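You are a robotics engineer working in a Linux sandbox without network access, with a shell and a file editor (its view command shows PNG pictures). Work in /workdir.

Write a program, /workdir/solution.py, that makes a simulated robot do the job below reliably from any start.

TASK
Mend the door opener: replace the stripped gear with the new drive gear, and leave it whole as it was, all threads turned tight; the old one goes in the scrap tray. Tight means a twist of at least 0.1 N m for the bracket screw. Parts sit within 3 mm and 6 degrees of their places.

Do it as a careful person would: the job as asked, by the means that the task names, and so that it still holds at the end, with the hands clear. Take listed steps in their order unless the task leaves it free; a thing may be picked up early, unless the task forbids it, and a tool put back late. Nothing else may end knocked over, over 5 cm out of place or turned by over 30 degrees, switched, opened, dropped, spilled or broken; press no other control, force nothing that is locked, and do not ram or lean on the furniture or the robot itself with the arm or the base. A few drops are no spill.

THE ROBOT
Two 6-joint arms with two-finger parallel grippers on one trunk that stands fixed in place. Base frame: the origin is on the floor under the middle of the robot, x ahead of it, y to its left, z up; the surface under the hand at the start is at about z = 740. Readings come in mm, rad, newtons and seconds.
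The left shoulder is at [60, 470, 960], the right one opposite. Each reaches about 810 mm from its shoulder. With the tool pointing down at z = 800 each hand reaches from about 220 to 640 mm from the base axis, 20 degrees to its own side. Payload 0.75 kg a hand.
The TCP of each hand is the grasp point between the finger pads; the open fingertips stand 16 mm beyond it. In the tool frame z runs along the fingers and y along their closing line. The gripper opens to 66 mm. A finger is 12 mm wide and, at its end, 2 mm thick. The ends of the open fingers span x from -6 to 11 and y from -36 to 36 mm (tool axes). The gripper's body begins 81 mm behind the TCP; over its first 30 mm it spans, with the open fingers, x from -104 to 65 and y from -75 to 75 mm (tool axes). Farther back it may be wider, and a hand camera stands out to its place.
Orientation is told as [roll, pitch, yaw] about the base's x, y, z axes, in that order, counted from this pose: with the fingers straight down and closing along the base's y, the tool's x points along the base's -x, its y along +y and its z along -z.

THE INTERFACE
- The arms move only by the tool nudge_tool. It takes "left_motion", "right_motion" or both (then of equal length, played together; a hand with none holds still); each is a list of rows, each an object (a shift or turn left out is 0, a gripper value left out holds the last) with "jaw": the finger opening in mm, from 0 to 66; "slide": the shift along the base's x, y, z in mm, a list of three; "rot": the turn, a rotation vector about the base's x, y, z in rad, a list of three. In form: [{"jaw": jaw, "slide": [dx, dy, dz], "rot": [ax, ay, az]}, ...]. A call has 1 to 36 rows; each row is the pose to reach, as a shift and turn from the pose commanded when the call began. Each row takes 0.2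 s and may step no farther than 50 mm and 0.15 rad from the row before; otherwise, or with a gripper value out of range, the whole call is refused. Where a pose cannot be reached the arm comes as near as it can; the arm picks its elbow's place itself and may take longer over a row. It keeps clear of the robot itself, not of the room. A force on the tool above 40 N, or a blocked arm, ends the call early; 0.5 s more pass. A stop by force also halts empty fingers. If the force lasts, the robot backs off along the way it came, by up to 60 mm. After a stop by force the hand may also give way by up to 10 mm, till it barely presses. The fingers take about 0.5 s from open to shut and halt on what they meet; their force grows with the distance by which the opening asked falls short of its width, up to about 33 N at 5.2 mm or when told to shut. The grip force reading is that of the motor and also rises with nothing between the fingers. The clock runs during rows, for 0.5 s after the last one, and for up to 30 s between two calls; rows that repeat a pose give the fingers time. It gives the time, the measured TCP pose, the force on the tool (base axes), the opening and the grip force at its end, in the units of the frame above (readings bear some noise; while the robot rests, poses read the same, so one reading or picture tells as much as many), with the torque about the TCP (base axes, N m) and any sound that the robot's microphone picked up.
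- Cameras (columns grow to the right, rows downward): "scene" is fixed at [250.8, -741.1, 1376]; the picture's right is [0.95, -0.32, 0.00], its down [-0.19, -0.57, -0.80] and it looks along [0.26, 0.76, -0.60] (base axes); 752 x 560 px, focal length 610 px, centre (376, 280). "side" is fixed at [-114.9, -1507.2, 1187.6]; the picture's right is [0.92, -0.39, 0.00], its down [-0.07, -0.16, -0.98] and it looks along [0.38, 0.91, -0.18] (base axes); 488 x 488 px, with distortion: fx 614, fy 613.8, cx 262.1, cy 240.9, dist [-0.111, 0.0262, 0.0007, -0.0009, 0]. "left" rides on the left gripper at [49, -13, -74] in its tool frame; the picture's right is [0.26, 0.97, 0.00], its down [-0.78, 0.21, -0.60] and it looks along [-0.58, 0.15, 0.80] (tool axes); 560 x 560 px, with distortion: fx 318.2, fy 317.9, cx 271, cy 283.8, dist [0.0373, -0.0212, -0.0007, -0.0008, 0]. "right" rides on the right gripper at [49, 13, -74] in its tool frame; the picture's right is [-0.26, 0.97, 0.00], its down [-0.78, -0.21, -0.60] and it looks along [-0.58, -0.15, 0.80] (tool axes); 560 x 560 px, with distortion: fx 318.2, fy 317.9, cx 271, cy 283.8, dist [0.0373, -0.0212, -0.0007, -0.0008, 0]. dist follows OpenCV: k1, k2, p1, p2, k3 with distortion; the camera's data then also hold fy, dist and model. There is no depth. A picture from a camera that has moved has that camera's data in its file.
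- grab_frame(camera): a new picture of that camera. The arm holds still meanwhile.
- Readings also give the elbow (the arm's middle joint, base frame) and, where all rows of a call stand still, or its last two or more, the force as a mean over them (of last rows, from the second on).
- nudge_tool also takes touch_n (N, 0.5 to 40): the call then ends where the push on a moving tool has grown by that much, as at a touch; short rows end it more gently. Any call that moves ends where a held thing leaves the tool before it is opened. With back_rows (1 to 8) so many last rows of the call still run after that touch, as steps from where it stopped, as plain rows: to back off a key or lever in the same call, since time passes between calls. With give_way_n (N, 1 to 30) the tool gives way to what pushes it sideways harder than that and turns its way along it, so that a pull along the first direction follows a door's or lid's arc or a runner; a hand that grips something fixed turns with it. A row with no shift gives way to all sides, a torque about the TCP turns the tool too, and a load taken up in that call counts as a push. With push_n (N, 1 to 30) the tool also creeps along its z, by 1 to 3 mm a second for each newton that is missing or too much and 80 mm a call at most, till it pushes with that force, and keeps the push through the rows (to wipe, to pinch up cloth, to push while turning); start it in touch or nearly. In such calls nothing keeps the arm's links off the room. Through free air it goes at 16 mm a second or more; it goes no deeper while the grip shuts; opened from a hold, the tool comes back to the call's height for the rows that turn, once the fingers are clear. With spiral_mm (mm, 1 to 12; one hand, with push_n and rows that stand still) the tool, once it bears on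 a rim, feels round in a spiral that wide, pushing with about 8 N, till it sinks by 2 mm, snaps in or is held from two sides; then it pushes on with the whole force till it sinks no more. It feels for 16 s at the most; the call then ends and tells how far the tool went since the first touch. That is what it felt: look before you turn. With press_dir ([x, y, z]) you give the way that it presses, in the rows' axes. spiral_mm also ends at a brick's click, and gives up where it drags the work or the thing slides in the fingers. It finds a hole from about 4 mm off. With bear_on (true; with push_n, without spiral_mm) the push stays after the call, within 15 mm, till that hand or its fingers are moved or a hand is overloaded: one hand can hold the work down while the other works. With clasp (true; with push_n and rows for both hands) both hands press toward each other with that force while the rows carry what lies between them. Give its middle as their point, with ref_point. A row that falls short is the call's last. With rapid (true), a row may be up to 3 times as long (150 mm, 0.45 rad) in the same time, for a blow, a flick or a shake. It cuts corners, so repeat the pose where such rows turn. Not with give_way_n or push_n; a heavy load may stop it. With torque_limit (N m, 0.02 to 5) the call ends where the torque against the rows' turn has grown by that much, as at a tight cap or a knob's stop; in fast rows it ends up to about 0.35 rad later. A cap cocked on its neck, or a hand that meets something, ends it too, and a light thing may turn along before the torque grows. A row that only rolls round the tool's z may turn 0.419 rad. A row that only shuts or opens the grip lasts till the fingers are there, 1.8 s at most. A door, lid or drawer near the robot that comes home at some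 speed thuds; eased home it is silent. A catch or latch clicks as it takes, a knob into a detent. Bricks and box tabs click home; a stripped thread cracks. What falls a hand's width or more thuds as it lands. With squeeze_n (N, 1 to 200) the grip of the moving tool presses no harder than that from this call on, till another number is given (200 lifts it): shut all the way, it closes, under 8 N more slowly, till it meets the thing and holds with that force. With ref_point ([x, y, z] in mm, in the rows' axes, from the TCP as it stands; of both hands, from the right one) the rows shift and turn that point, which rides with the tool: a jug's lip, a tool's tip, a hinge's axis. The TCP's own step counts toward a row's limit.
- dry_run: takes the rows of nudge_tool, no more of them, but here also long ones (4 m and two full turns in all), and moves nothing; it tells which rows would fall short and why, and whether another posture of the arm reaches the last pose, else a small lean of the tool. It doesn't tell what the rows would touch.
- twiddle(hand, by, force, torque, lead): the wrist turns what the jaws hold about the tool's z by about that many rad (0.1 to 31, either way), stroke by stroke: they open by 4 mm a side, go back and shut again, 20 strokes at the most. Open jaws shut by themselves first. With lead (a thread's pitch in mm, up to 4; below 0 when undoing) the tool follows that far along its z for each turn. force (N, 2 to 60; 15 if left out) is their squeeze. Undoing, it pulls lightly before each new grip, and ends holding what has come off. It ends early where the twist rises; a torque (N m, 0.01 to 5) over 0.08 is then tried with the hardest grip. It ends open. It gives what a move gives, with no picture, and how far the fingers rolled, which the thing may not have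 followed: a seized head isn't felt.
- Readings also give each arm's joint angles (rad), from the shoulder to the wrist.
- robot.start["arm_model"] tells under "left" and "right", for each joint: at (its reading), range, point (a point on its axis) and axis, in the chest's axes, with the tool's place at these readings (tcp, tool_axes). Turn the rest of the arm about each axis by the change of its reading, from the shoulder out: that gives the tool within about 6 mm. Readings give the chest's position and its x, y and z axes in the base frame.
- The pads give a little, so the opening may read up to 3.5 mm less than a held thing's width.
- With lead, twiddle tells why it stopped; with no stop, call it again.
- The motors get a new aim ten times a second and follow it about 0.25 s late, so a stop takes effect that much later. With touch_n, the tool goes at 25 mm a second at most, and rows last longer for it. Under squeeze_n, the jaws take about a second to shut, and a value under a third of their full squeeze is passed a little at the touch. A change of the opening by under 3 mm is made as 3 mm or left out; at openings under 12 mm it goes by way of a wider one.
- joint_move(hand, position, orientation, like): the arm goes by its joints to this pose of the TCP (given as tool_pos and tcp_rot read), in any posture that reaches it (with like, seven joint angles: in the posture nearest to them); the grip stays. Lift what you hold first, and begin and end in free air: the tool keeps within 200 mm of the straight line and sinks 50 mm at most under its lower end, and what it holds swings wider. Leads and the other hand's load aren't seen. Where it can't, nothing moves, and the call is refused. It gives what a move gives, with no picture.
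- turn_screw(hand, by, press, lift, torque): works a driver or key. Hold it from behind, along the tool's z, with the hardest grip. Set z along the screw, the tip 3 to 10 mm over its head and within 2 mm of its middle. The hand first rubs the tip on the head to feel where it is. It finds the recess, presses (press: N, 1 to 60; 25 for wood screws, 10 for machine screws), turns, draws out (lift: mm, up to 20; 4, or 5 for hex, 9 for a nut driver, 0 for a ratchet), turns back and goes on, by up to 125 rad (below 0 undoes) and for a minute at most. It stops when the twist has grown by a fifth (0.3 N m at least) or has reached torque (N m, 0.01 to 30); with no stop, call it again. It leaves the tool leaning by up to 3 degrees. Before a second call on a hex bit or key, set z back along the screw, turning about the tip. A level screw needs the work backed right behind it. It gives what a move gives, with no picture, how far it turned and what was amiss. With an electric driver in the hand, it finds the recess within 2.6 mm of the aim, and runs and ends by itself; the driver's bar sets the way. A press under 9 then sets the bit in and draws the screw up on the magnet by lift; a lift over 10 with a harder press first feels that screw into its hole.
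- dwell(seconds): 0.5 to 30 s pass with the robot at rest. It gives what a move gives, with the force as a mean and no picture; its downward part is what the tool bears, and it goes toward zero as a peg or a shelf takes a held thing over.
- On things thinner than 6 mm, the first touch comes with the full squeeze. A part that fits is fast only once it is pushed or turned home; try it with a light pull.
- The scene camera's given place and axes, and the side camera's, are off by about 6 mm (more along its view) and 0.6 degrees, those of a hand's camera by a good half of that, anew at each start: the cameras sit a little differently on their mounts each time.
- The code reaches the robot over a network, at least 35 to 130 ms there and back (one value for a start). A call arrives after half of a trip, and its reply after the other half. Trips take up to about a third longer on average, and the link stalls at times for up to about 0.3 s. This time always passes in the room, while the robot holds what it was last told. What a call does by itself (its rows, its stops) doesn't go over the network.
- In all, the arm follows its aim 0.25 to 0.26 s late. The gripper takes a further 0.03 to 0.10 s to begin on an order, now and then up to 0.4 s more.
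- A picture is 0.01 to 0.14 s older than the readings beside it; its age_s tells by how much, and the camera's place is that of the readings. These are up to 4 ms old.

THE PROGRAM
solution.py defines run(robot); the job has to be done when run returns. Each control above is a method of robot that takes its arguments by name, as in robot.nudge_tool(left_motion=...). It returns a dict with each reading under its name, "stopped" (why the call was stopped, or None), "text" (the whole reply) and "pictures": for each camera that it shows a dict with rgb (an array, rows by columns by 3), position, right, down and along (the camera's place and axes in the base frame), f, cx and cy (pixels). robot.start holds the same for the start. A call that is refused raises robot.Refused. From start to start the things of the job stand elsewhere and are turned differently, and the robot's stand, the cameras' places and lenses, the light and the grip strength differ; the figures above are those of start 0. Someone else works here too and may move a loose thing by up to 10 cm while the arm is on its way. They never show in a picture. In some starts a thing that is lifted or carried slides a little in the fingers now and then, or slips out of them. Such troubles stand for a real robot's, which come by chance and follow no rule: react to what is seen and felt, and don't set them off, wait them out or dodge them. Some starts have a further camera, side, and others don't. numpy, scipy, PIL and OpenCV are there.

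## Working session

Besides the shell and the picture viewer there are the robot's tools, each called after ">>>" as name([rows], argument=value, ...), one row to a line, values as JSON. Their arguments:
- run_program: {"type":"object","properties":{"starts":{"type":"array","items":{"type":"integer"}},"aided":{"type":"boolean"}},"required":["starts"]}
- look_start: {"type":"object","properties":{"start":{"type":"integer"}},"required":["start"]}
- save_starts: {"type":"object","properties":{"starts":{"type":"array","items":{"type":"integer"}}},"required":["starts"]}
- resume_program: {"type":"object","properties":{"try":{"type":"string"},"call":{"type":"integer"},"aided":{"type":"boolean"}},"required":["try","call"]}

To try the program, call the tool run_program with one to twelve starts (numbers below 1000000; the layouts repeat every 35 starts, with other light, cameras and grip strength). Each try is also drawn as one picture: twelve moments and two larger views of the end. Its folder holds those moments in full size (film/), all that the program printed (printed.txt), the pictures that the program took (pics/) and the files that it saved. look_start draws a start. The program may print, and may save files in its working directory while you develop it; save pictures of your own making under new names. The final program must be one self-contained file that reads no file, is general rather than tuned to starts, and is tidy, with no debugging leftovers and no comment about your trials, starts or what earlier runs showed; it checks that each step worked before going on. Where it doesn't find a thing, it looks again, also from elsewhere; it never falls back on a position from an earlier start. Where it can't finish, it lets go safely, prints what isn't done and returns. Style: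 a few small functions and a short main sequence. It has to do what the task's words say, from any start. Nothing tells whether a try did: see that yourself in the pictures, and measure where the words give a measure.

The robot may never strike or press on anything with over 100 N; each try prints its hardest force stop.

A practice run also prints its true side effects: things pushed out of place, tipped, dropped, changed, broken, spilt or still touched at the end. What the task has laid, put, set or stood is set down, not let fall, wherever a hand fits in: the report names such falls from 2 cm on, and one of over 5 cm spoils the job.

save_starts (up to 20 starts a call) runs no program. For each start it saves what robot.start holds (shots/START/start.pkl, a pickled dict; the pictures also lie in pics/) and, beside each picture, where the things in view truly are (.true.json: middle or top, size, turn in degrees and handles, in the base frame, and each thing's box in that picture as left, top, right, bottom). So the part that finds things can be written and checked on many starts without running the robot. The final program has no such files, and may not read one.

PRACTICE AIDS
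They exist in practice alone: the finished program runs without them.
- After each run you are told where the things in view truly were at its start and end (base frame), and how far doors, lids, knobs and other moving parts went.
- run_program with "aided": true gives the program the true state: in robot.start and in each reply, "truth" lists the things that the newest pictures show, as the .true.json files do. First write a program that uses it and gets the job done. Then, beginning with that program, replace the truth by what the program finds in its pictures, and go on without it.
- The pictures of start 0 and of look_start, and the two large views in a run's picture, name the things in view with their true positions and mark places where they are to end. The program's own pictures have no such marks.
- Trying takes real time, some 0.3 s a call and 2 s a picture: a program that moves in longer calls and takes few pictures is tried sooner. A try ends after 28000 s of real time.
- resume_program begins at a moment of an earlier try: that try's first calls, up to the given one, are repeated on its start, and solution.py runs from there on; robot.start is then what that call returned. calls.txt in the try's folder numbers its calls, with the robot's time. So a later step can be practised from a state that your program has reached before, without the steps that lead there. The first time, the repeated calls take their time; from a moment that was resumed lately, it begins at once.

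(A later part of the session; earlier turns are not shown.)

```bash
cd /workdir/dev; cat p/e_move.py p/f_carry.py p/g_screws.py
```

```text
# ---------------------------------------------------------------- choosing a grip and a place

def stance(arm, part, grip, T, any_yaw):
    """The cost of holding a part at T with this grip, and the part's pose at the best yaw."""
    bench, best = arm.bench, (np.inf, T)
    ahead = heading(T[:3, 3] - arm.shoulder) - heading(-grip[:, 0])
    lift = TABLE + 130 - T[2, 3] if bench.on_shaft(T) else 40
    for option in [spun(T, ahead + yaw) for yaw in sorted(np.arange(-5, 6) * .35, key=abs)] if any_yaw else [T]:
        hand = option @ grip
        cost = 50 * lean(hand) + 4 * arm.twist(hand) ** 2 + .3 * max(norm(arm.stretch(hand)) - 565, 0)
        if cost < best[0] and abs(arm.twist(hand)) < 2.3 and norm(arm.stretch(raised(hand, lift))) < arm.REACH:
            room = min(arm.room(hand, False), arm.room(raised(hand, lift), False))
            if not bench.on_shaft(T) and not part.round:
                room = min(room, bench.distance(apply(option, part.bulk - UP * 15), part, bench.sprocket).min() - 8)
            best = min(best, (cost + 2 * max(15 - room, 0) + 6 * max(3 - room, 0), option), key=first)
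    return best


def holds(bench, part, goal=None):
    """Ways to hold a part where it is, or at a goal: the cost, the arm, the grip and the part's pose."""
    if goal is None and part.T is None:
        return [(0, bench.holder(), part.grip, None)]
    pairs = [(bench.holder(), part.grip)] if part.T is None else itertools.product(bench.arms, part.grips())
    T, any_yaw = (part.T, part.round) if goal is None else (goal, part.round or not bench.on_shaft(goal))
    return [(cost, arm, grip, P) for arm, grip in pairs for cost, P in [stance(arm, part, grip, T, any_yaw)]]


def free_spot(bench, part, *trips):
    """The cost and pose of the best bare place for the part.

    Each further trip to that place names a part, its height there, and the holds at the trip's other end.
    """
    inside = 2 * cv2.distanceTransform(bench.table.astype(np.uint8), cv2.DIST_L2, 3)[::6, ::6].ravel()
    P = np.c_[MAP[::6, ::6].reshape(-1, 2), np.full(len(inside), TABLE)]
    P = P[(inside > 42) & (bench.distance(P, part) > part.patch[0] / 2 + 20)]
    trips = [(thing, z, sorted(ways, key=first)) for thing, z, ways in [(part, 0, holds(bench, part)), *trips]]
    best = 1e5, None
    for p in sorted(P, key=lambda p: norm(p - bench.opener.T[:3, 3])):
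        away = p - bench.opener.T[:3, 3]
        cost = norm(away) / 12 + max(away[0], 0) / 6 + sum(ways[0][0] for _, _, ways in trips)
        for thing, z, ways in trips:
            extra = np.inf
            for there, arm, grip, _ in ways:
                if there < ways[0][0] + min(extra, best[0] - cost, 30):
                    extra = min(extra, there - ways[0][0] + stance(arm, thing, grip, level(p + UP * z), True)[0])
            cost += min(extra, 1e6)
        best = min(best, (cost, level(p)), key=first)
    say('free spot', part.name, best[0], None if best[1] is None else best[1][:3, 3])  #D
    return best


def choose(bench, part, goal):
    """The arm, the grip and the part's two poses for one trip to the goal, or to a stop on the way."""
    def cheapest(goal):
        return min(((a[0] + b[0], *a[1:], b[3]) for a, b in zip(holds(bench, part), holds(bench, part, goal))), key=first)

    cost, *way = cheapest(goal)
    if part.round and part.T is None and (cost > 90 or part.misses % 3 == 0):
        cost, *way = cheapest(bare_place(bench, part))
    elif part.round and part.T is not None and cost > 50:
        relay, stop = free_spot(bench, part, (part, 0, holds(bench, part, goal)))
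        if relay < cost - 10 and norm((stop - part.T)[:3, 3]) > 30:
            cost, *way = cheapest(stop)
    say('choose', part.name, way[0].name, 'cost', cost, 'tilt', np.degrees(lean(way[1])), *[f'{T[:3, 3].round()} {way[0].twist(T @ way[1]):.2f} {way[0].clearance(T @ way[1], False):.0f}' for T in way[2:] if T is not None])  #D
    if cost == np.inf:
        raise Failed(f'the {part.name} is out of reach')
    return way


def bare_place(bench, part, *riders):
    """A place on the table for a part, where the riders can later be laid on it."""
    _, place = free_spot(bench, part, *((rider, part.height, holds(bench, rider)) for rider in riders))
    if place is None:
        raise Failed(f'there is no room for the {part.name}')
    return place
# ---------------------------------------------------------------- moving a part

SHAFT_TOP, LEDGES = 114.5, (0, 18, 50, 82)
SHIFTS = [(0, 0, 0), (0, 0, 0), (1.5, 0, 0), (-1.5, 0, 0), (0, 1.5, 0), (0, -1.5, 0)]


def spot_aslant(view, part, near, least):
    T, good = part.aslant(view, near)
    say('aslant', part.name, T[:3, 3], np.degrees(lean(T)), good)  #D
    if good > least:
        part.T = T
    return good > least


def spot(arm, part):
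    """Look for the part close to where it should be, and note its place. Tells whether it was seen."""
    view, bench = arm.view(), arm.bench
    if bench.on_shaft(part.T):
        T, good = part.fit(view, part.T, (2, 2, 3), (.01, .01), (5, 3, 2, 2))
        say('spot on shaft', part.name, gap_to(part.T, T)[:3], np.degrees(gap_to(part.T, T)[3:]), good); tell(bench, part.name)  #D
        return view.located and good > .45 and norm(gap_to(part.T, T)[:3]) < 4
    T, good = part.search(view, part.T[2, 3], part.T, 130)
    say('spot', part.name, gap_to(part.T, T)[:3], np.degrees(gap_to(part.T, T)[3:]), good); tell(bench, part.name)  #D
    if good > .48:
        part.T = flat(T) if lean(T) < .12 else T
    return part.fell and spot_aslant(view, part, flat(T), max(good + .12, .6)) or good > .48


def confirm(arm, thing):
    """Make sure that a thing is still about where it was. If not, find it and start over."""
    was = thing.T
    if not spot(arm, thing):
        if not arm.bench.on_shaft(was):
            arm.bench.find(thing)
        raise Missed(f'the {thing.name} is not where it was')
    if norm((thing.T - was)[:3, 3]) > 20 or abs(lean(thing.T) - lean(was)) > .15:
        raise Missed(f'the {thing.name} has moved')


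def let_go(arm, place):
    part = arm.load
    arm.jaw(min(part.width + 20, 64))
    arm.load, part.T, part.fell = None, place, False
    arm.go(arm.over(arm.true(), 40), 12, free=False)


def take(arm, part, grip, start):
    """Pinch the part and lift it clear."""
    arm.jaw(min(part.width + 24, 64), 1)
    arm.travel(arm.over(start @ grip, 40))
    confirm(arm, part)
    start = spun(part.T, heading(start[:, 0])) if part.round else part.T
    arm.settle(arm.over(start @ grip), 2)
    arm.go(raised(start @ grip, 2), 8)
    arm.settle(start @ grip, 1.3)
    arm.jaw(0, 3, squeeze_n=200)
    say('pinched', part.name, gap_to(start @ grip, arm.true())[:3], arm.get('finger_gap'), arm.get('ft_force'))  #D
    arm.load, part.grip, part.held, part.places, part.T = part, grip, inv(arm.true()) @ start, [start], None
    part.held[1, 3] = 0
    if abs(arm.get('finger_gap') - part.width) > 3.2:
        let_go(arm, start)
        raise Missed(f'the {part.name} was not gripped well')
    if not arm.ease(raised(arm.over(start @ grip), 4), 1):
        arm.ease(start @ grip, -1)
        let_go(arm, start)
        raise Stuck(f'the {part.name} does not come up')


def in_hand(arm, part):
    """Note how the part sits in the fingers now."""
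    view, tool = arm.view(of_load=True), arm.true()
    axes = turn(UP * heading(np.cross(tool[:3, 1], UP)))
    T, good = part.fit(view, tool @ part.held, (3, .7, 3), (.01, .07), axes=axes, height=part.pinch)
    say('in hand', part.name, gap_to(part.held, inv(tool) @ T)[:3], np.degrees(gap_to(part.held, inv(tool) @ T)[3:]), good, 'at', T[:3, 3], arm.get('finger_gap')); tell(arm.bench, part.name)  #D
    if good > .45:
        part.held = inv(tool) @ T
    arm.check_grip()


def peek(arm, goal, base):
    """Look past the load at the thing that it is to go on. Gives the goal as seen from there."""
    def fault(T):
        view = arm.masked(T, part)
        return norm(T - above) / 400 - view.shows(lay(view, base.edges, was)[1]).mean() - min(arm.room(T), 15) / 30

    part, was = arm.load, base.T
    above = raised(arm.over(goal @ part.grip), base.standoff)
    poses = [above @ pose((x, y, 0)) for x in (0, 30, 70, 110) for y in (-110, -80, -55, 55, 80, 110)]
    arm.travel(sorted(poses, key=fault)[part.misses % 4])
    say('peek', (inv(above) @ arm.true())[:3, 3], fault(arm.true()))  #D
    if base is arm.bench.opener:
        arm.view()
    else:
        confirm(arm, base)
    return pose((base.T - was)[:3, 3]) @ goal


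def put(arm, part, goal):
    """Bring the held part over the goal, lower it until it rests, and let go."""
    bench, hand = arm.bench, goal @ part.grip
    arm.travel(arm.over(hand))
    part.places.insert(0, goal)
    bench.heard = ''
    in_hand(arm, part)
    hand = pose(goal[:3, 3] - (hand @ part.held)[:3, 3]) @ hand if part.round else goal @ inv(part.held)
    snaps = part is bench.cap and bench.on_shaft(goal)
    arm.settle(arm.over(hand), 2)
    if bench.on_shaft(goal):
        arm.land(part.held[:3, 3], apply(bench.opener.T, UP * SHAFT_TOP) + SHIFTS[part.misses % 6], 5, 4)
        arm.seek(hand)
    else:
        arm.ease(hand, -1)
    arm.press(25 if snaps else 7)
    say('pressed', gap_to(hand, arm.true())[:3], arm.get('ft_force')); tell(bench, part.name)  #D
    if arm.true()[2, 3] > hand[2, 3] + 9 or snaps and 'snap' not in bench.heard:
        arm.go(arm.over(hand), 8, free=False)
        raise Missed(f'the {part.name} does not go down')
    let_go(arm, goal)
    confirm(arm, part)


def move(bench, part, goal, base=None):
    """Move a part to the goal, which may lie on another thing, in one trip or more."""
    for _ in range(3):
        arm, grip, start, end = choose(bench, part, goal)
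        if start is not None:
            take(arm, part, grip, start)
        arrives = norm((end - goal)[:3, 3]) < 1
        put(arm, part, peek(arm, end, base) if arrives and base else end)
        if arrives:
            return
    raise Failed(f'the {part.name} could not be moved')


def track(arm, part):
    """Find a part that has fallen: in its place, caught aslant on the shaft, or wherever it has come to lie."""
    bench, part.fell = arm.bench, True
    top = raised(bench.opener.T, SHAFT_TOP - 8)
    for place in part.places:
        shaft = bench.on_shaft(place)
        part.T = bench.seat(part) if shaft else place
        arm.travel(arm.over(level((top if shaft else place)[:3, 3], heading(place[:, 0])) @ part.grip, 40))
        if spot(arm, part) or shaft and spot_aslant(arm.view(), part, top, .6):
            return
    bench.find(part, heights=LEDGES)


def recover(bench):
    """After a miss: see where a lost load has gone, and fit the working arm to the opener afresh."""
    arm = bench.working
    part = arm.load
    if part:
        part.misses += 1
    if part and not arm.holds():
        arm.load = None
        arm.go(raised(arm.true(), 25), free=False)
        arm.jaw(64)
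        if part is bench.driver:
            part.T = bench.block.T @ HOLSTER
        else:
            track(arm, part)
    if bench.opener.T is not None:
        orient(bench, arm)
# ---------------------------------------------------------------- turning a screw by hand

RISE, PITCH, STROKE = 6, 1, 2.8
LEAD = PITCH * STROKE / np.pi


def leaning(arm, p, angle):
    """The pose with the fingertips at p and the wrist at that angle, leaning outward no more than the reach needs."""
    poses = [pose(p, pointing(heading(p - arm.shoulder), tilt)) for tilt in np.arange(0, .3, .01)]
    T = next((T for T in poses if norm(arm.stretch(T @ pose(-UP * TIPS))) < 584), poses[-1])
    return T @ level((0, 0, 0), angle) @ pose(-TIPS)


def head_height(arm, seated):
    """How far a screw's head stands over its seat, as seen from two sides."""
    arm.jaw(30, 1)
    arm.go(leaning(arm, seated + UP * 25, arm.wrist()), free=False)
    for angles in ((-1.3, 1.3), (.8, -.8)):
        T, doubt, seen = pose(seated + UP * RISE / 2), spread(1, 1, 4, .01, .01, .01), 0
        for angle in angles:
            arm.roll(angle - arm.wrist())
            view = arm.view()
            T, good, doubt = fit(view, HEAD, T, T[:3, 3], doubt, reaches=(8, 5, 3, 2, 2))
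            seen += view.located * good
            say('  head', T[:3, 3] - seated, good, view.located); tell(arm.bench, 'bracket screw')  #D
        if seen > 1.4:
            return T[2, 3] - seated[2]
    raise Missed('a screw is not in its hole')


def stroke(arm, p, way, squeeze):
    """Pinch a head with the fingertips at p and roll it, inward if way is 1. Tells whether the pinch held."""
    arm.jaw(21, 1)
    arm.go(leaning(arm, p + UP * 16, arm.wrist()), free=False)
    arm.roll(-way * STROKE - arm.wrist())
    arm.go(leaning(arm, p + UP * 8, arm.wrist()), free=False)
    for _ in range(3):
        arm.land(TIPS, p, 4.5, 2, .8)
        if apply(arm.true(), TIPS)[2] < p[2] + 1.8:
            break
    a = apply(arm.true(), TIPS) - p  #D
    arm.roll(way * STROKE - arm.wrist(), wait=4, sink=3, jaw=0, squeeze_n=squeeze)
    say('  stroke', a, apply(arm.true(), TIPS) - p, arm.get('ft_force'), arm.get('finger_gap'))  #D
    if arm.get('finger_gap') < 8:
        arm.go(raised(arm.true(), 12), free=False)
    return arm.get('finger_gap') > 8


def spin(bench, name, way):
    """Run a screw in to its seat (way 1) or out of its thread (way -1) with the fingers.

    The head's height and the strokes so far tell how many are left; one more is added to be sure.
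    """
    seated = apply(bench.opener.T, SCREWS[name])
    arm, gone, finished = bench.nearest(pose(seated)), 0, False
    arm.jaw(30, 1)
    arm.travel(leaning(arm, seated + UP * 25, 0))
    arm.view()
    for _ in range(10):
        height = head_height(arm, seated)
        left = max(height if way > 0 else RISE - min(height + .6, gone), 0)
        if left < 1.2 and finished:
            return
        strokes, squeeze = 4 if left > 4.5 else int(left / LEAD) + 2, 200 if way < 0 and height < 2 else 14
        held = next((k for k in range(strokes) if not stroke(arm, seated - UP, way, squeeze)), strokes)
        gone, finished = gone + held * LEAD, left <= 4.5 and (held == strokes or way > 0)
    raise Failed(f'the {name} screw does not turn')
```

```bash
cd /workdir/dev; cat p/h_driver.py p/y_main.py p/z_run.py p/harness.py; cat mp.py; cat sm.py
```

```text
# ---------------------------------------------------------------- tightening with the screwdriver

HANDLE, BIT, SLANT, SWEEP, TIGHT = 132, 4.5, .43, .9, .27


def sight_driver(arm):
    """Look down on the block and note its place. Gives the screwdriver's axis if it stands there as expected."""
    block, driver = arm.bench.block, arm.bench.driver
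    was = block.T
    arm.travel(arm.within_reach(was @ HOLSTER @ pose((0, 25, 260), pointing(0))))
    view = arm.view()
    T, good = block.search(view, TABLE, block.T, 130)
    say('block', gap_to(block.T, T)[:3], good); tell(arm.bench, 'screw block', 'screwdriver')  #D
    if good > .5:
        block.T = flat(T)
    else:
        arm.bench.find(block)
    driver.T = block.T @ HOLSTER
    ends = [P[:3, 3] - driver.T[:3, 3] for P in view.patches(yellow, driver.T[2, 3] + 195, (34, 34))]
    axis = min(ends, key=norm, default=np.full(3, 99))
    say('driver', axis)  #D
    if good < .5 or norm((block.T - was)[:2, 3]) > 25 or norm(axis[:2]) > 18:
        raise Missed('the screwdriver was not seen standing in its block')
    return axis


def take_driver(bench):
    """Draw the screwdriver out of its block, with the hand tilted against it. Gives the arm."""
    arm, driver = bench.nearest(bench.driver.T), bench.driver
    arm.jaw(64, 1)
    axis, ahead = sight_driver(arm), heading(driver.T[:3, 3] - arm.shoulder)
    square = (heading(driver.T[:, 0]) - ahead + np.pi / 4) % (np.pi / 2) - np.pi / 4
    driver.T = pose(driver.T[:3, 3], turn(np.cross(UP, axis / norm(axis))) @ turn(UP * (ahead + square)))
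    grip = pose(UP * HANDLE, pointing(0, SLANT)) @ pose((-2, 0, 0))
    hand = driver.T @ grip
    arm.go(raised(hand, 115))
    arm.go(hand, 12)
    arm.settle(hand, 1.5)
    arm.jaw(0, 3, squeeze_n=200)
    say('pinched', gap_to(hand, arm.true())[:3], arm.get('finger_gap'), arm.get('ft_force'))  #D
    driver.grip, driver.held = grip, inv(raised(grip, (arm.true() - hand)[2, 3]))
    arm.load, driver.places, driver.T = driver, [driver.T], None
    arm.go(raised(hand, 85), 8, free=False)
    say('lifted', gap_to(hand, arm.true())[:3], arm.get('finger_gap'), arm.get('ft_force'))  #D
    arm.check_grip()
    return arm


def dark_tip(views, u, span=36):
    """The upper end of the narrow patch near the pixel u that is dark in all these views, if there is one."""
    x, y = np.maximum(u - span, 0).astype(int)
    light = np.max([view.rgb[y:y + 2 * span, x:x + 2 * span, :3].max(2) for view in views], 0)
    sharp, soft = (cv2.GaussianBlur(light, (0, 0), sigma) for sigma in (1, 3))
    around = cv2.morphologyEx(soft, cv2.MORPH_CLOSE, np.ones((21, 21)))
    at = np.unravel_index(np.argmin(soft / around), soft.shape)
    _, labels = cv2.connectedComponents((sharp < .7 * sharp[at] + .3 * around[at]).astype(np.uint8))
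    patch = np.argwhere(labels == labels[at])[:, ::-1]
    end = patch[patch[:, 1] < patch[0, 1] + 12]
    say('dark', end.mean(0) + (x, y), np.ptp(patch, axis=0), soft[at] / around[at])  #D
    return end.mean(0) + (x, y) if np.ptp(end[:, 0]) < 17 and end[0, 1] > max(at[0] - 12, 0) and soft[at] < .8 * around[at] else None


def hover(arm, T):
    """Hold the screwdriver at the pose T and note how it sits in the fingers. Gives the last view."""
    driver, views = arm.load, []
    for shift in (14, 0, -14, 0):
        arm.travel(arm.within_reach(T @ pose((abs(shift) / 2, shift, abs(shift))) @ inv(driver.held), 2))
        views.append(arm.view())
        now, eye = arm.true() @ driver.held, views[-1].T[:3, 3]
        pinch, bit = apply(arm.true(), (2, 0, 0)), apply(now, UP * BIT)
        u = None if shift else dark_tip(views, views[-1].project(bit))
        if u is not None:
            ray = views[-1].ray(u)
            axis = pinch - eye - ray * ((bit - eye) @ now[:3, 2]) / (ray @ now[:3, 2])
            driver.held = inv(arm.true()) @ pose(pinch, turn(np.cross(now[:3, 2], axis / norm(axis)))) @ pose(-pinch) @ now
            say('tip', driver.held[:3, 3], (arm.true() @ driver.held)[:3, 3]); tell(arm.bench, 'screwdriver')  #D
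            return views[-1]
    raise Missed('the tip of the screwdriver was not seen')


def pinpoint(view, E, p):
    """Where the view shows the small round mark E that should lie at the point p."""
    T, good, _ = best_fit(fit(view, E, pose(p), p, spread(4, 4, .1, .01, .01, .01), guess, (5, 3, 2, 2))
                          for guess in sweep(view, E, pose(p), 15, 2, 2) + [pose(p)])
    say('pinpoint', T[:3, 3] - p, good)  #D
    return T[:3, 3] if good > .6 else p


def driving(arm, head, angle, height):
    """The screwdriver's pose over a head, leaning outward no more than the arm's reach needs."""
    for tilt in np.arange(0, .33, .01):
        T = pose(head, pointing(heading(head - arm.shoulder), tilt) @ DOWN) @ level((0, 0, 0), angle)
        if norm(arm.stretch(T @ inv(arm.load.held))) < 592:
            break
    return T @ pose(UP * height)


def drive(arm, head):
    """Bear down on a head and swing the hand round the tip. Tells whether the screw came tight."""
    driver, twists, trim = arm.load, [0], np.zeros(3)
    for angle in np.arange(SWEEP, -SWEEP - .4, -.11):
        trim[2] = max((arm.true() @ driver.held)[2, 3] - head[2], -4)
        T = driving(arm, head + trim, angle, 0)
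        arm.go(T @ inv(driver.held), free=False, bear=.025 + .04 * max(twists[-1], 0))
        arm.check_grip()
        trim[:2] += .4 * (head - (arm.true() @ driver.held)[:3, 3])[:2]
        twists.append(arm.get('moment') @ T[:3, 2])
        say('  sweep', angle, (arm.true() @ driver.held)[:3, 3] - head, arm.get('ft_force') @ T[:3, :3], twists[-1], [t['yaw'] for t in DEV.get('truth', []) if t['name'] == 'bracket screw' and abs(t['centre'][1] - head[1]) < 30])  #D
        tight = min(twists[-2:]) > TIGHT or twists[-1] > 1.6 * TIGHT
        if tight or angle < -SWEEP and twists[-1] < TIGHT / 2:
            break
    for height in range(20, 70, 10):
        arm.go(raised(driving(arm, head, angle + .08, 0), height) @ inv(driver.held), 6, free=False)
        say('  out', (arm.true() @ driver.held)[:3, 3] - head)  #D
        if (arm.true() @ driver.held)[2, 3] > head[2] + 10:
            return tight
    raise Failed('the screwdriver is caught in a screw')


def tighten(bench, name):
    """Tighten a screw with the screwdriver, which is gripped anew when it has turned in the fingers."""
    driver, place = bench.driver, apply(bench.opener.T, SCREWS[name])
    for shift in 3 * SHIFTS:
        if bench.holder() and abs(lean(driver.held) - SLANT) > .13:
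            return_driver(bench)
        arm = bench.holder() or take_driver(bench)
        view = hover(arm, driving(arm, apply(bench.opener.T, SCREWS['right']), SWEEP, 22))
        if name != 'right':
            arm.travel(driving(arm, place, SWEEP, 22) @ inv(driver.held))
            view = arm.view()
        head = pinpoint(view, HEAD, place) + shift
        say('lean', lean(driving(arm, head, SWEEP, 0)), lean(driving(arm, head, 0, 0)))  #D
        arm.go(driving(arm, head, SWEEP, 14) @ inv(driver.held))
        arm.land(driver.held[:3, 3], head, 4.5, 4)
        if drive(arm, head):
            return
    raise Failed(f'the {name} screw does not come tight')


def stand_driver(arm):
    """Lower the screwdriver into its hole and let go."""
    block, driver = arm.bench.block, arm.load
    yaw = heading(driver.places[0][:, 0])
    view = hover(arm, level(apply(block.T @ HOLSTER, UP * 92), yaw) @ pose((-24 - 8 * driver.misses, 12, 0)))
    T, good = best_fit(block.fit(view, guess, (5, 5, 2), (.01, .01)) for guess in [block.T, *sweep(view, block.edges, block.T, 60)])
    say('block', gap_to(block.T, T)[:3], good)  #D
    if good < .45:
        raise Missed('the screwdriver block was not seen')
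    block.T = flat(T)
    hole = pinpoint(view, HOLE, apply(block.T @ HOLSTER, UP * 65))
    hand = level(hole - UP * 65, yaw) @ inv(driver.held)
    arm.go(raised(hand, 82))
    arm.land(driver.held[:3, 3], hole + SHIFTS[driver.misses % 6], 6, 8)
    arm.ease(hand, -1)
    arm.press(5)
    say('stood', gap_to(hand, arm.true())[:3], arm.get('ft_force'))  #D
    if not -10 < arm.true()[2, 3] - hand[2, 3] < 15:
        arm.go(raised(hand, 90), 8, free=False)
        raise Missed('the screwdriver does not go into its block')
    arm.jaw(60)
    arm.load, driver.T = None, hand @ driver.held
    arm.go(raised(arm.true(), 115), 15, free=False)


def return_driver(bench):
    if bench.holder():
        stand_driver(bench.holder())
    sight_driver(bench.working)
# ---------------------------------------------------------------- the job

def park(bench, part, *riders):
    move(bench, part, bare_place(bench, part, *riders))


def lay_on(bench, part, base, height):
    move(bench, part, raised(base.T, height), base)


def take_off_bracket(bench):
    """Lay the bracket on the parked sprocket, so that its screws hang free. If they still hold it, undo them further."""
    try:
        lay_on(bench, bench.bracket, bench.sprocket, bench.sprocket.height)
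    except Stuck:
        for name in SCREWS:
            spin(bench, name, -1)
        raise


def refit(bench, part):
    lay_on(bench, part, bench.opener, part.seat)


def go_home(bench):
    for arm in bench.arms:
        arm.travel_alone(arm.home)


def attempt(bench, action, *arguments):
    """Do one step, and start it over after a miss."""
    for tries_left in range(6, -1, -1):
        try:
            if tries_left < 6:
                recover(bench)
            return action(bench, *arguments)
        except (Missed, bench.robot.Refused) as trouble:
            say('MISSED', trouble)  #D
            if not tries_left:
                raise Failed(trouble) from trouble


def plan(bench):
    return [('find the things', survey),
            ('take off the cap', park, bench.cap),
            ('take off the sprocket', park, bench.sprocket, bench.bracket),
            ('undo the left screw', spin, 'left', -1),
            ('undo the right screw', spin, 'right', -1),
            ('take off the bracket', take_off_bracket),
            ('put the stripped gear in the tray', lay_on, bench.old, bench.tray, 4),
            ('fit the new gear', refit, bench.new),
            ('put the bracket back', refit, bench.bracket),
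            ('run in the right screw', spin, 'right', 1),
            ('run in the left screw', spin, 'left', 1),
            ('tighten the right screw', tighten, 'right'),
            ('tighten the left screw', tighten, 'left'),
            ('put the screwdriver back', return_driver),
            ('put the sprocket back', refit, bench.sprocket),
            ('put the cap back', refit, bench.cap),
            ('clear the hands', go_home)]
def give_up(bench):
    """Set down what is held, and take the hands clear."""
    arm = bench.holder()
    try:
        if arm and arm.load is bench.driver:
            attempt(bench, return_driver)
        elif arm:
            attempt(bench, park, arm.load)
        go_home(bench)
    except (Failed, bench.robot.Refused) as trouble:
        print(f'The hands are not clear: {trouble}')


def run(robot):
    bench = Bench(robot)
    steps = plan(bench)
    for done, (_, action, *arguments) in enumerate(steps):
        try:
            attempt(bench, action, *arguments)
        except Failed as trouble:
            print(f'Stopped: {trouble}. Not done:', ', '.join(text for text, *_ in steps[done:]))
            return give_up(bench)
    print('The new gear is in, and the opener is whole again.')


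# ---- development harness
import zlib, base64, pickle, traceback, time
np.set_printoptions(precision=2, suppress=True, linewidth=220)
DEV = {}


def say(*a):
    a = ['%4d %5.0f' % (DEV['n'], DEV['bench'].now['clock']), *[('%.2f' % x if isinstance(x, float) else x) for x in a]]
    print(*a, file=open('say.txt', 'a'))
    if str(a[1]).startswith(('## end', '## FAIL')):
        print(*a)


def tell(bench, *names):
    """truth as the newest reply has it"""
    for t in DEV.get('truth', []):
        if any(n in t['name'] for n in names):
            say('   *', t['name'], t.get('centre'), t.get('yaw'), t.get('tilt'))


def run(robot):
    import copy
    states, log, notes = {}, [], []
    DEV['n'] = 0

    def keep(step):
        b = DEV['bench']
        robot_, b.robot = b.robot, None
        now, b.now = b.now, {k: v for k, v in b.now.items() if k not in ('pictures', 'truth', 'text', 'arm_model')}
        if step >= 0 or DEV['n'] not in states:
            states[DEV['n']] = zlib.compress(pickle.dumps((step, DEV['n'], dump(b))))
        b.robot, b.now = robot_, now

    def dump(b):
        things = {k: {a: getattr(t, a) for a in ('T', 'held', 'grip', 'places', 'misses', 'fell') if hasattr(t, a)} for k, t in b.things.items()}
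        arms = [{k: v for k, v in a.__dict__.items() if k not in ('bench', 'load', 'picture')} for a in b.arms]
        loads = [[k for k, t in b.things.items() if t is a.load] for a in b.arms]
        return things, arms, loads, np.packbits(b.table), b.now

    plain = Bench.call

    def call(self, name, **kw):
        keep(-1)
        DEV['n'] += 1
        reply = plain(self, name, **kw)
        if 'truth' in reply:
            DEV['truth'] = reply['truth']
        log.append((DEV['n'], name, kw, {k: v for k, v in reply.items() if k != 'pictures'}))
        return reply

    def note(self, arm, view):
        pic = dict(rgb=cv2.imencode('.png', view.rgb[..., :3].astype(np.uint8))[1], f=view.f, c=view.c, dist=view.dist, T=view.T,
                   hidden=np.packbits(view.hidden))
        notes.append(dict(n=DEV['n'], cam=arm.name if arm else 'scene', pic=pic, tool=arm.true() if arm else None,
                          gap=arm.get('finger_gap') if arm else None, truth=DEV.get('truth'),
                          things={k: (t.T, t.held) for k, t in self.things.items()}))
    Bench.call, Bench.note = call, note
    plain_send = Arm.send
    rng = np.random.default_rng([int(abs(robot.start['left_tool_pos'][0]) * 10), int(abs(robot.start['right_tool_pos'][1]) * 10), DROP[3] if DROP else 0])
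    DEV['rows'] = rng.integers(DROP[1], DROP[2]) if DROP else 1e9

    def send(self, steps, jaw=None, **options):
        if self.load and DROP and DEV.get('step') == DROP[0] and DEV['rows'] >= 0 and self.true()[2, 3] > DROP[4]:
            k = DEV['rows']
            DEV['rows'] -= len(steps)
            if DEV['rows'] < 0:
                steps = (list(steps) + [steps[-1]] * 3)[:k + 3]
                rows = [dict(slide=d[:3].tolist(), rot=d[3:].tolist(), **({'jaw': self.load.width + 4} if i >= k else {})) for i, d in enumerate(steps)]
                self.bench.call('nudge_tool', **{self.name + '_motion': rows})
                self.bench.call('nudge_tool', **{self.name + '_motion': [dict(jaw=0)] * 3})
                self.sync()
                self.bench.picture('scene')
                say('DROPPED', self.load.name, 'at', self.true()[:3, 3] - self.bench.opener.T[:3, 3], [(t['name'], (t['centre'] - self.bench.opener.T[:3, 3]).round(), t.get('tilt')) for t in DEV.get('truth', []) if self.load.name.split()[-1] in t['name'] and t.get('centre')])
                self.bench.scene()
                return False
        return plain_send(self, steps, jaw, **options)
    Arm.send = send
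    first = 0
    if STATE:
        first, DEV['n'], (things, arms, loads, table, now) = pickle.loads(zlib.decompress(base64.b64decode(STATE)))
        init, Arm.__init__ = Arm.__init__, lambda self, bench, name: None
        bench = Bench(robot)
        for k, d in things.items():
            bench.things[k].__dict__.update(d)
        for a, d, load in zip(bench.arms, arms, loads):
            a.__dict__.update(d, bench=bench, load=bench.things[load[0]] if load else None)
        bench.table = np.unpackbits(table)[:bench.table.size].reshape(bench.table.shape).astype(bool)
        if 'left_tool_pos' not in bench.now:
            bench.now = now
    else:
        bench = Bench(robot)
    DEV['bench'] = bench
    k = first
    try:
        steps = plan(bench)
        for k, (text, action, *args) in enumerate(steps):
            if 0 <= first <= k < LAST and (not ONLY or k in ONLY):
                DEV['step'] = k
                keep(k)
                say('##', k, text)
                t0 = time.process_time()
                attempt(bench, action, *args)
        k = min(LAST, len(steps))
        if first >= 0: keep(k)
        say('## end', k, 'cpu', time.process_time())
        if 'extra' in globals():
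            extra(bench)
    except Exception:
        print(traceback.format_exc().splitlines()[-1]); say(traceback.format_exc())
        say('## FAILED in', k)
    finally:
        pickle.dump(log, open('log.pkl', 'wb'))
        pickle.dump(notes, open('notes.pkl', 'wb'))
        pickle.dump(states, open('states.pkl', 'wb'))
"""mp.py [last=N] [from=RUN:START:STEP|cCALL] [x=extra] [final] [only=0,1,2] [drop=STEP,ROWMIN,ROWMAX,SEED,ZMIN]"""
import zlib,sys,pickle,base64,glob,re
o=dict(a.split('=') if '=' in a else (a,1) for a in sys.argv[1:]); state=None
src='\n\n'.join(open(f).read().rstrip('\n')+'\n' for f in sorted(glob.glob('/workdir/dev/p/[a-y]_*.py')))
if 'final' in o:
    src=''.join(l for l in src.splitlines(True) if not l.rstrip().endswith('#D'))+'\n\n'+open('/workdir/dev/p/z_run.py').read()
else:
    if 'from' in o:
        r,st,k=o['from'].split(':'); d=glob.glob(f'/workdir/runs/{int(r):03d}_start{st}')[0]
        n,s=[(n,s) for n,s in pickle.load(open(d+'/states.pkl','rb')).items() if (n==int(k[1:]) if k[0]=='c' else pickle.loads(zlib.decompress(s))[0]==int(k))][0]
        state=base64.b64encode(s if k[0]!='c' and 'step' not in o else zlib.compress(pickle.dumps((int(o.get('step',-1)),*pickle.loads(zlib.decompress(s))[1:])))).decode(); print('resume',d.split('/')[-1],'call',n)
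    if 'x' in o: src+='\n\n'+open(f"/workdir/dev/{o['x']}.py").read()
    src+=open('/workdir/dev/p/harness.py').read()+f"\nSTATE = {state!r}\nLAST = {o.get('last',99)}\nONLY = [{o.get('only','')}]\nDROP = [{o.get('drop','')}]\n"
open(o.get('out','/workdir/solution.py'),'w').write(src); compile(src,'s','exec')
"""sm.py run : summary of troubles"""
import sys,glob,re,itertools
for r in sys.argv[1:]:
  r,*only=r.split(':')
  for d in sorted(glob.glob(f'/workdir/runs/{int(r):03d}_*')):
    if only and d.split('start')[-1] not in only: continue
    L=open(d+'/say.txt').read().splitlines(); step=''; out=[]; rocks={}; sweeps=0; lost=0
    for l in L:
        w=l.split()
        if len(w)<3: continue
        if w[2]=='##': step=w[3]
        if w[2]=='rock': rocks[step]=rocks.get(step,0)+1
        if w[2]=='lean': sweeps+=1
        if w[2]=='STOPPED' and 'left the tool' in l and step in ('9','10'): continue
        if w[2]=='MISSED': out.append((step,w[0],' '.join(w[3:])[:60]))
        if w[2]=='STOPPED': out.append((step,w[0],'SLIP' if 'left the tool' in l else 'FORCE' if 'force on' in l else 'STOP '+' '.join(w[3:])[:60]))
        if 'Failed' in w[0] or 'Error' in w[0]: out.append((step,'',l[:120].replace('<run_path>.','')))
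    print(d.split('/')[-1],' '.join(L[-1].split()[2:5]),'rocks',' '.join(f'{k}:{v}' for k,v in rocks.items()),'sweeps',sweeps)
    t=[f'[{k[0]}] {g[0][1]} {k[1]}'+(f' x{len(g)}' if len(g)>1 else '') for k,g in ((k,list(g)) for k,g in itertools.groupby(out,lambda o:(o[0],o[2])))]
    t and print('    '+'; '.join(t))
```

```bash
cd /workdir/dev; python3 mp.py; ls -la /workdir/solution.py
```

```text
-rw-r--r-- 1 agent agent 72101 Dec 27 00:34 /workdir/solution.py
```

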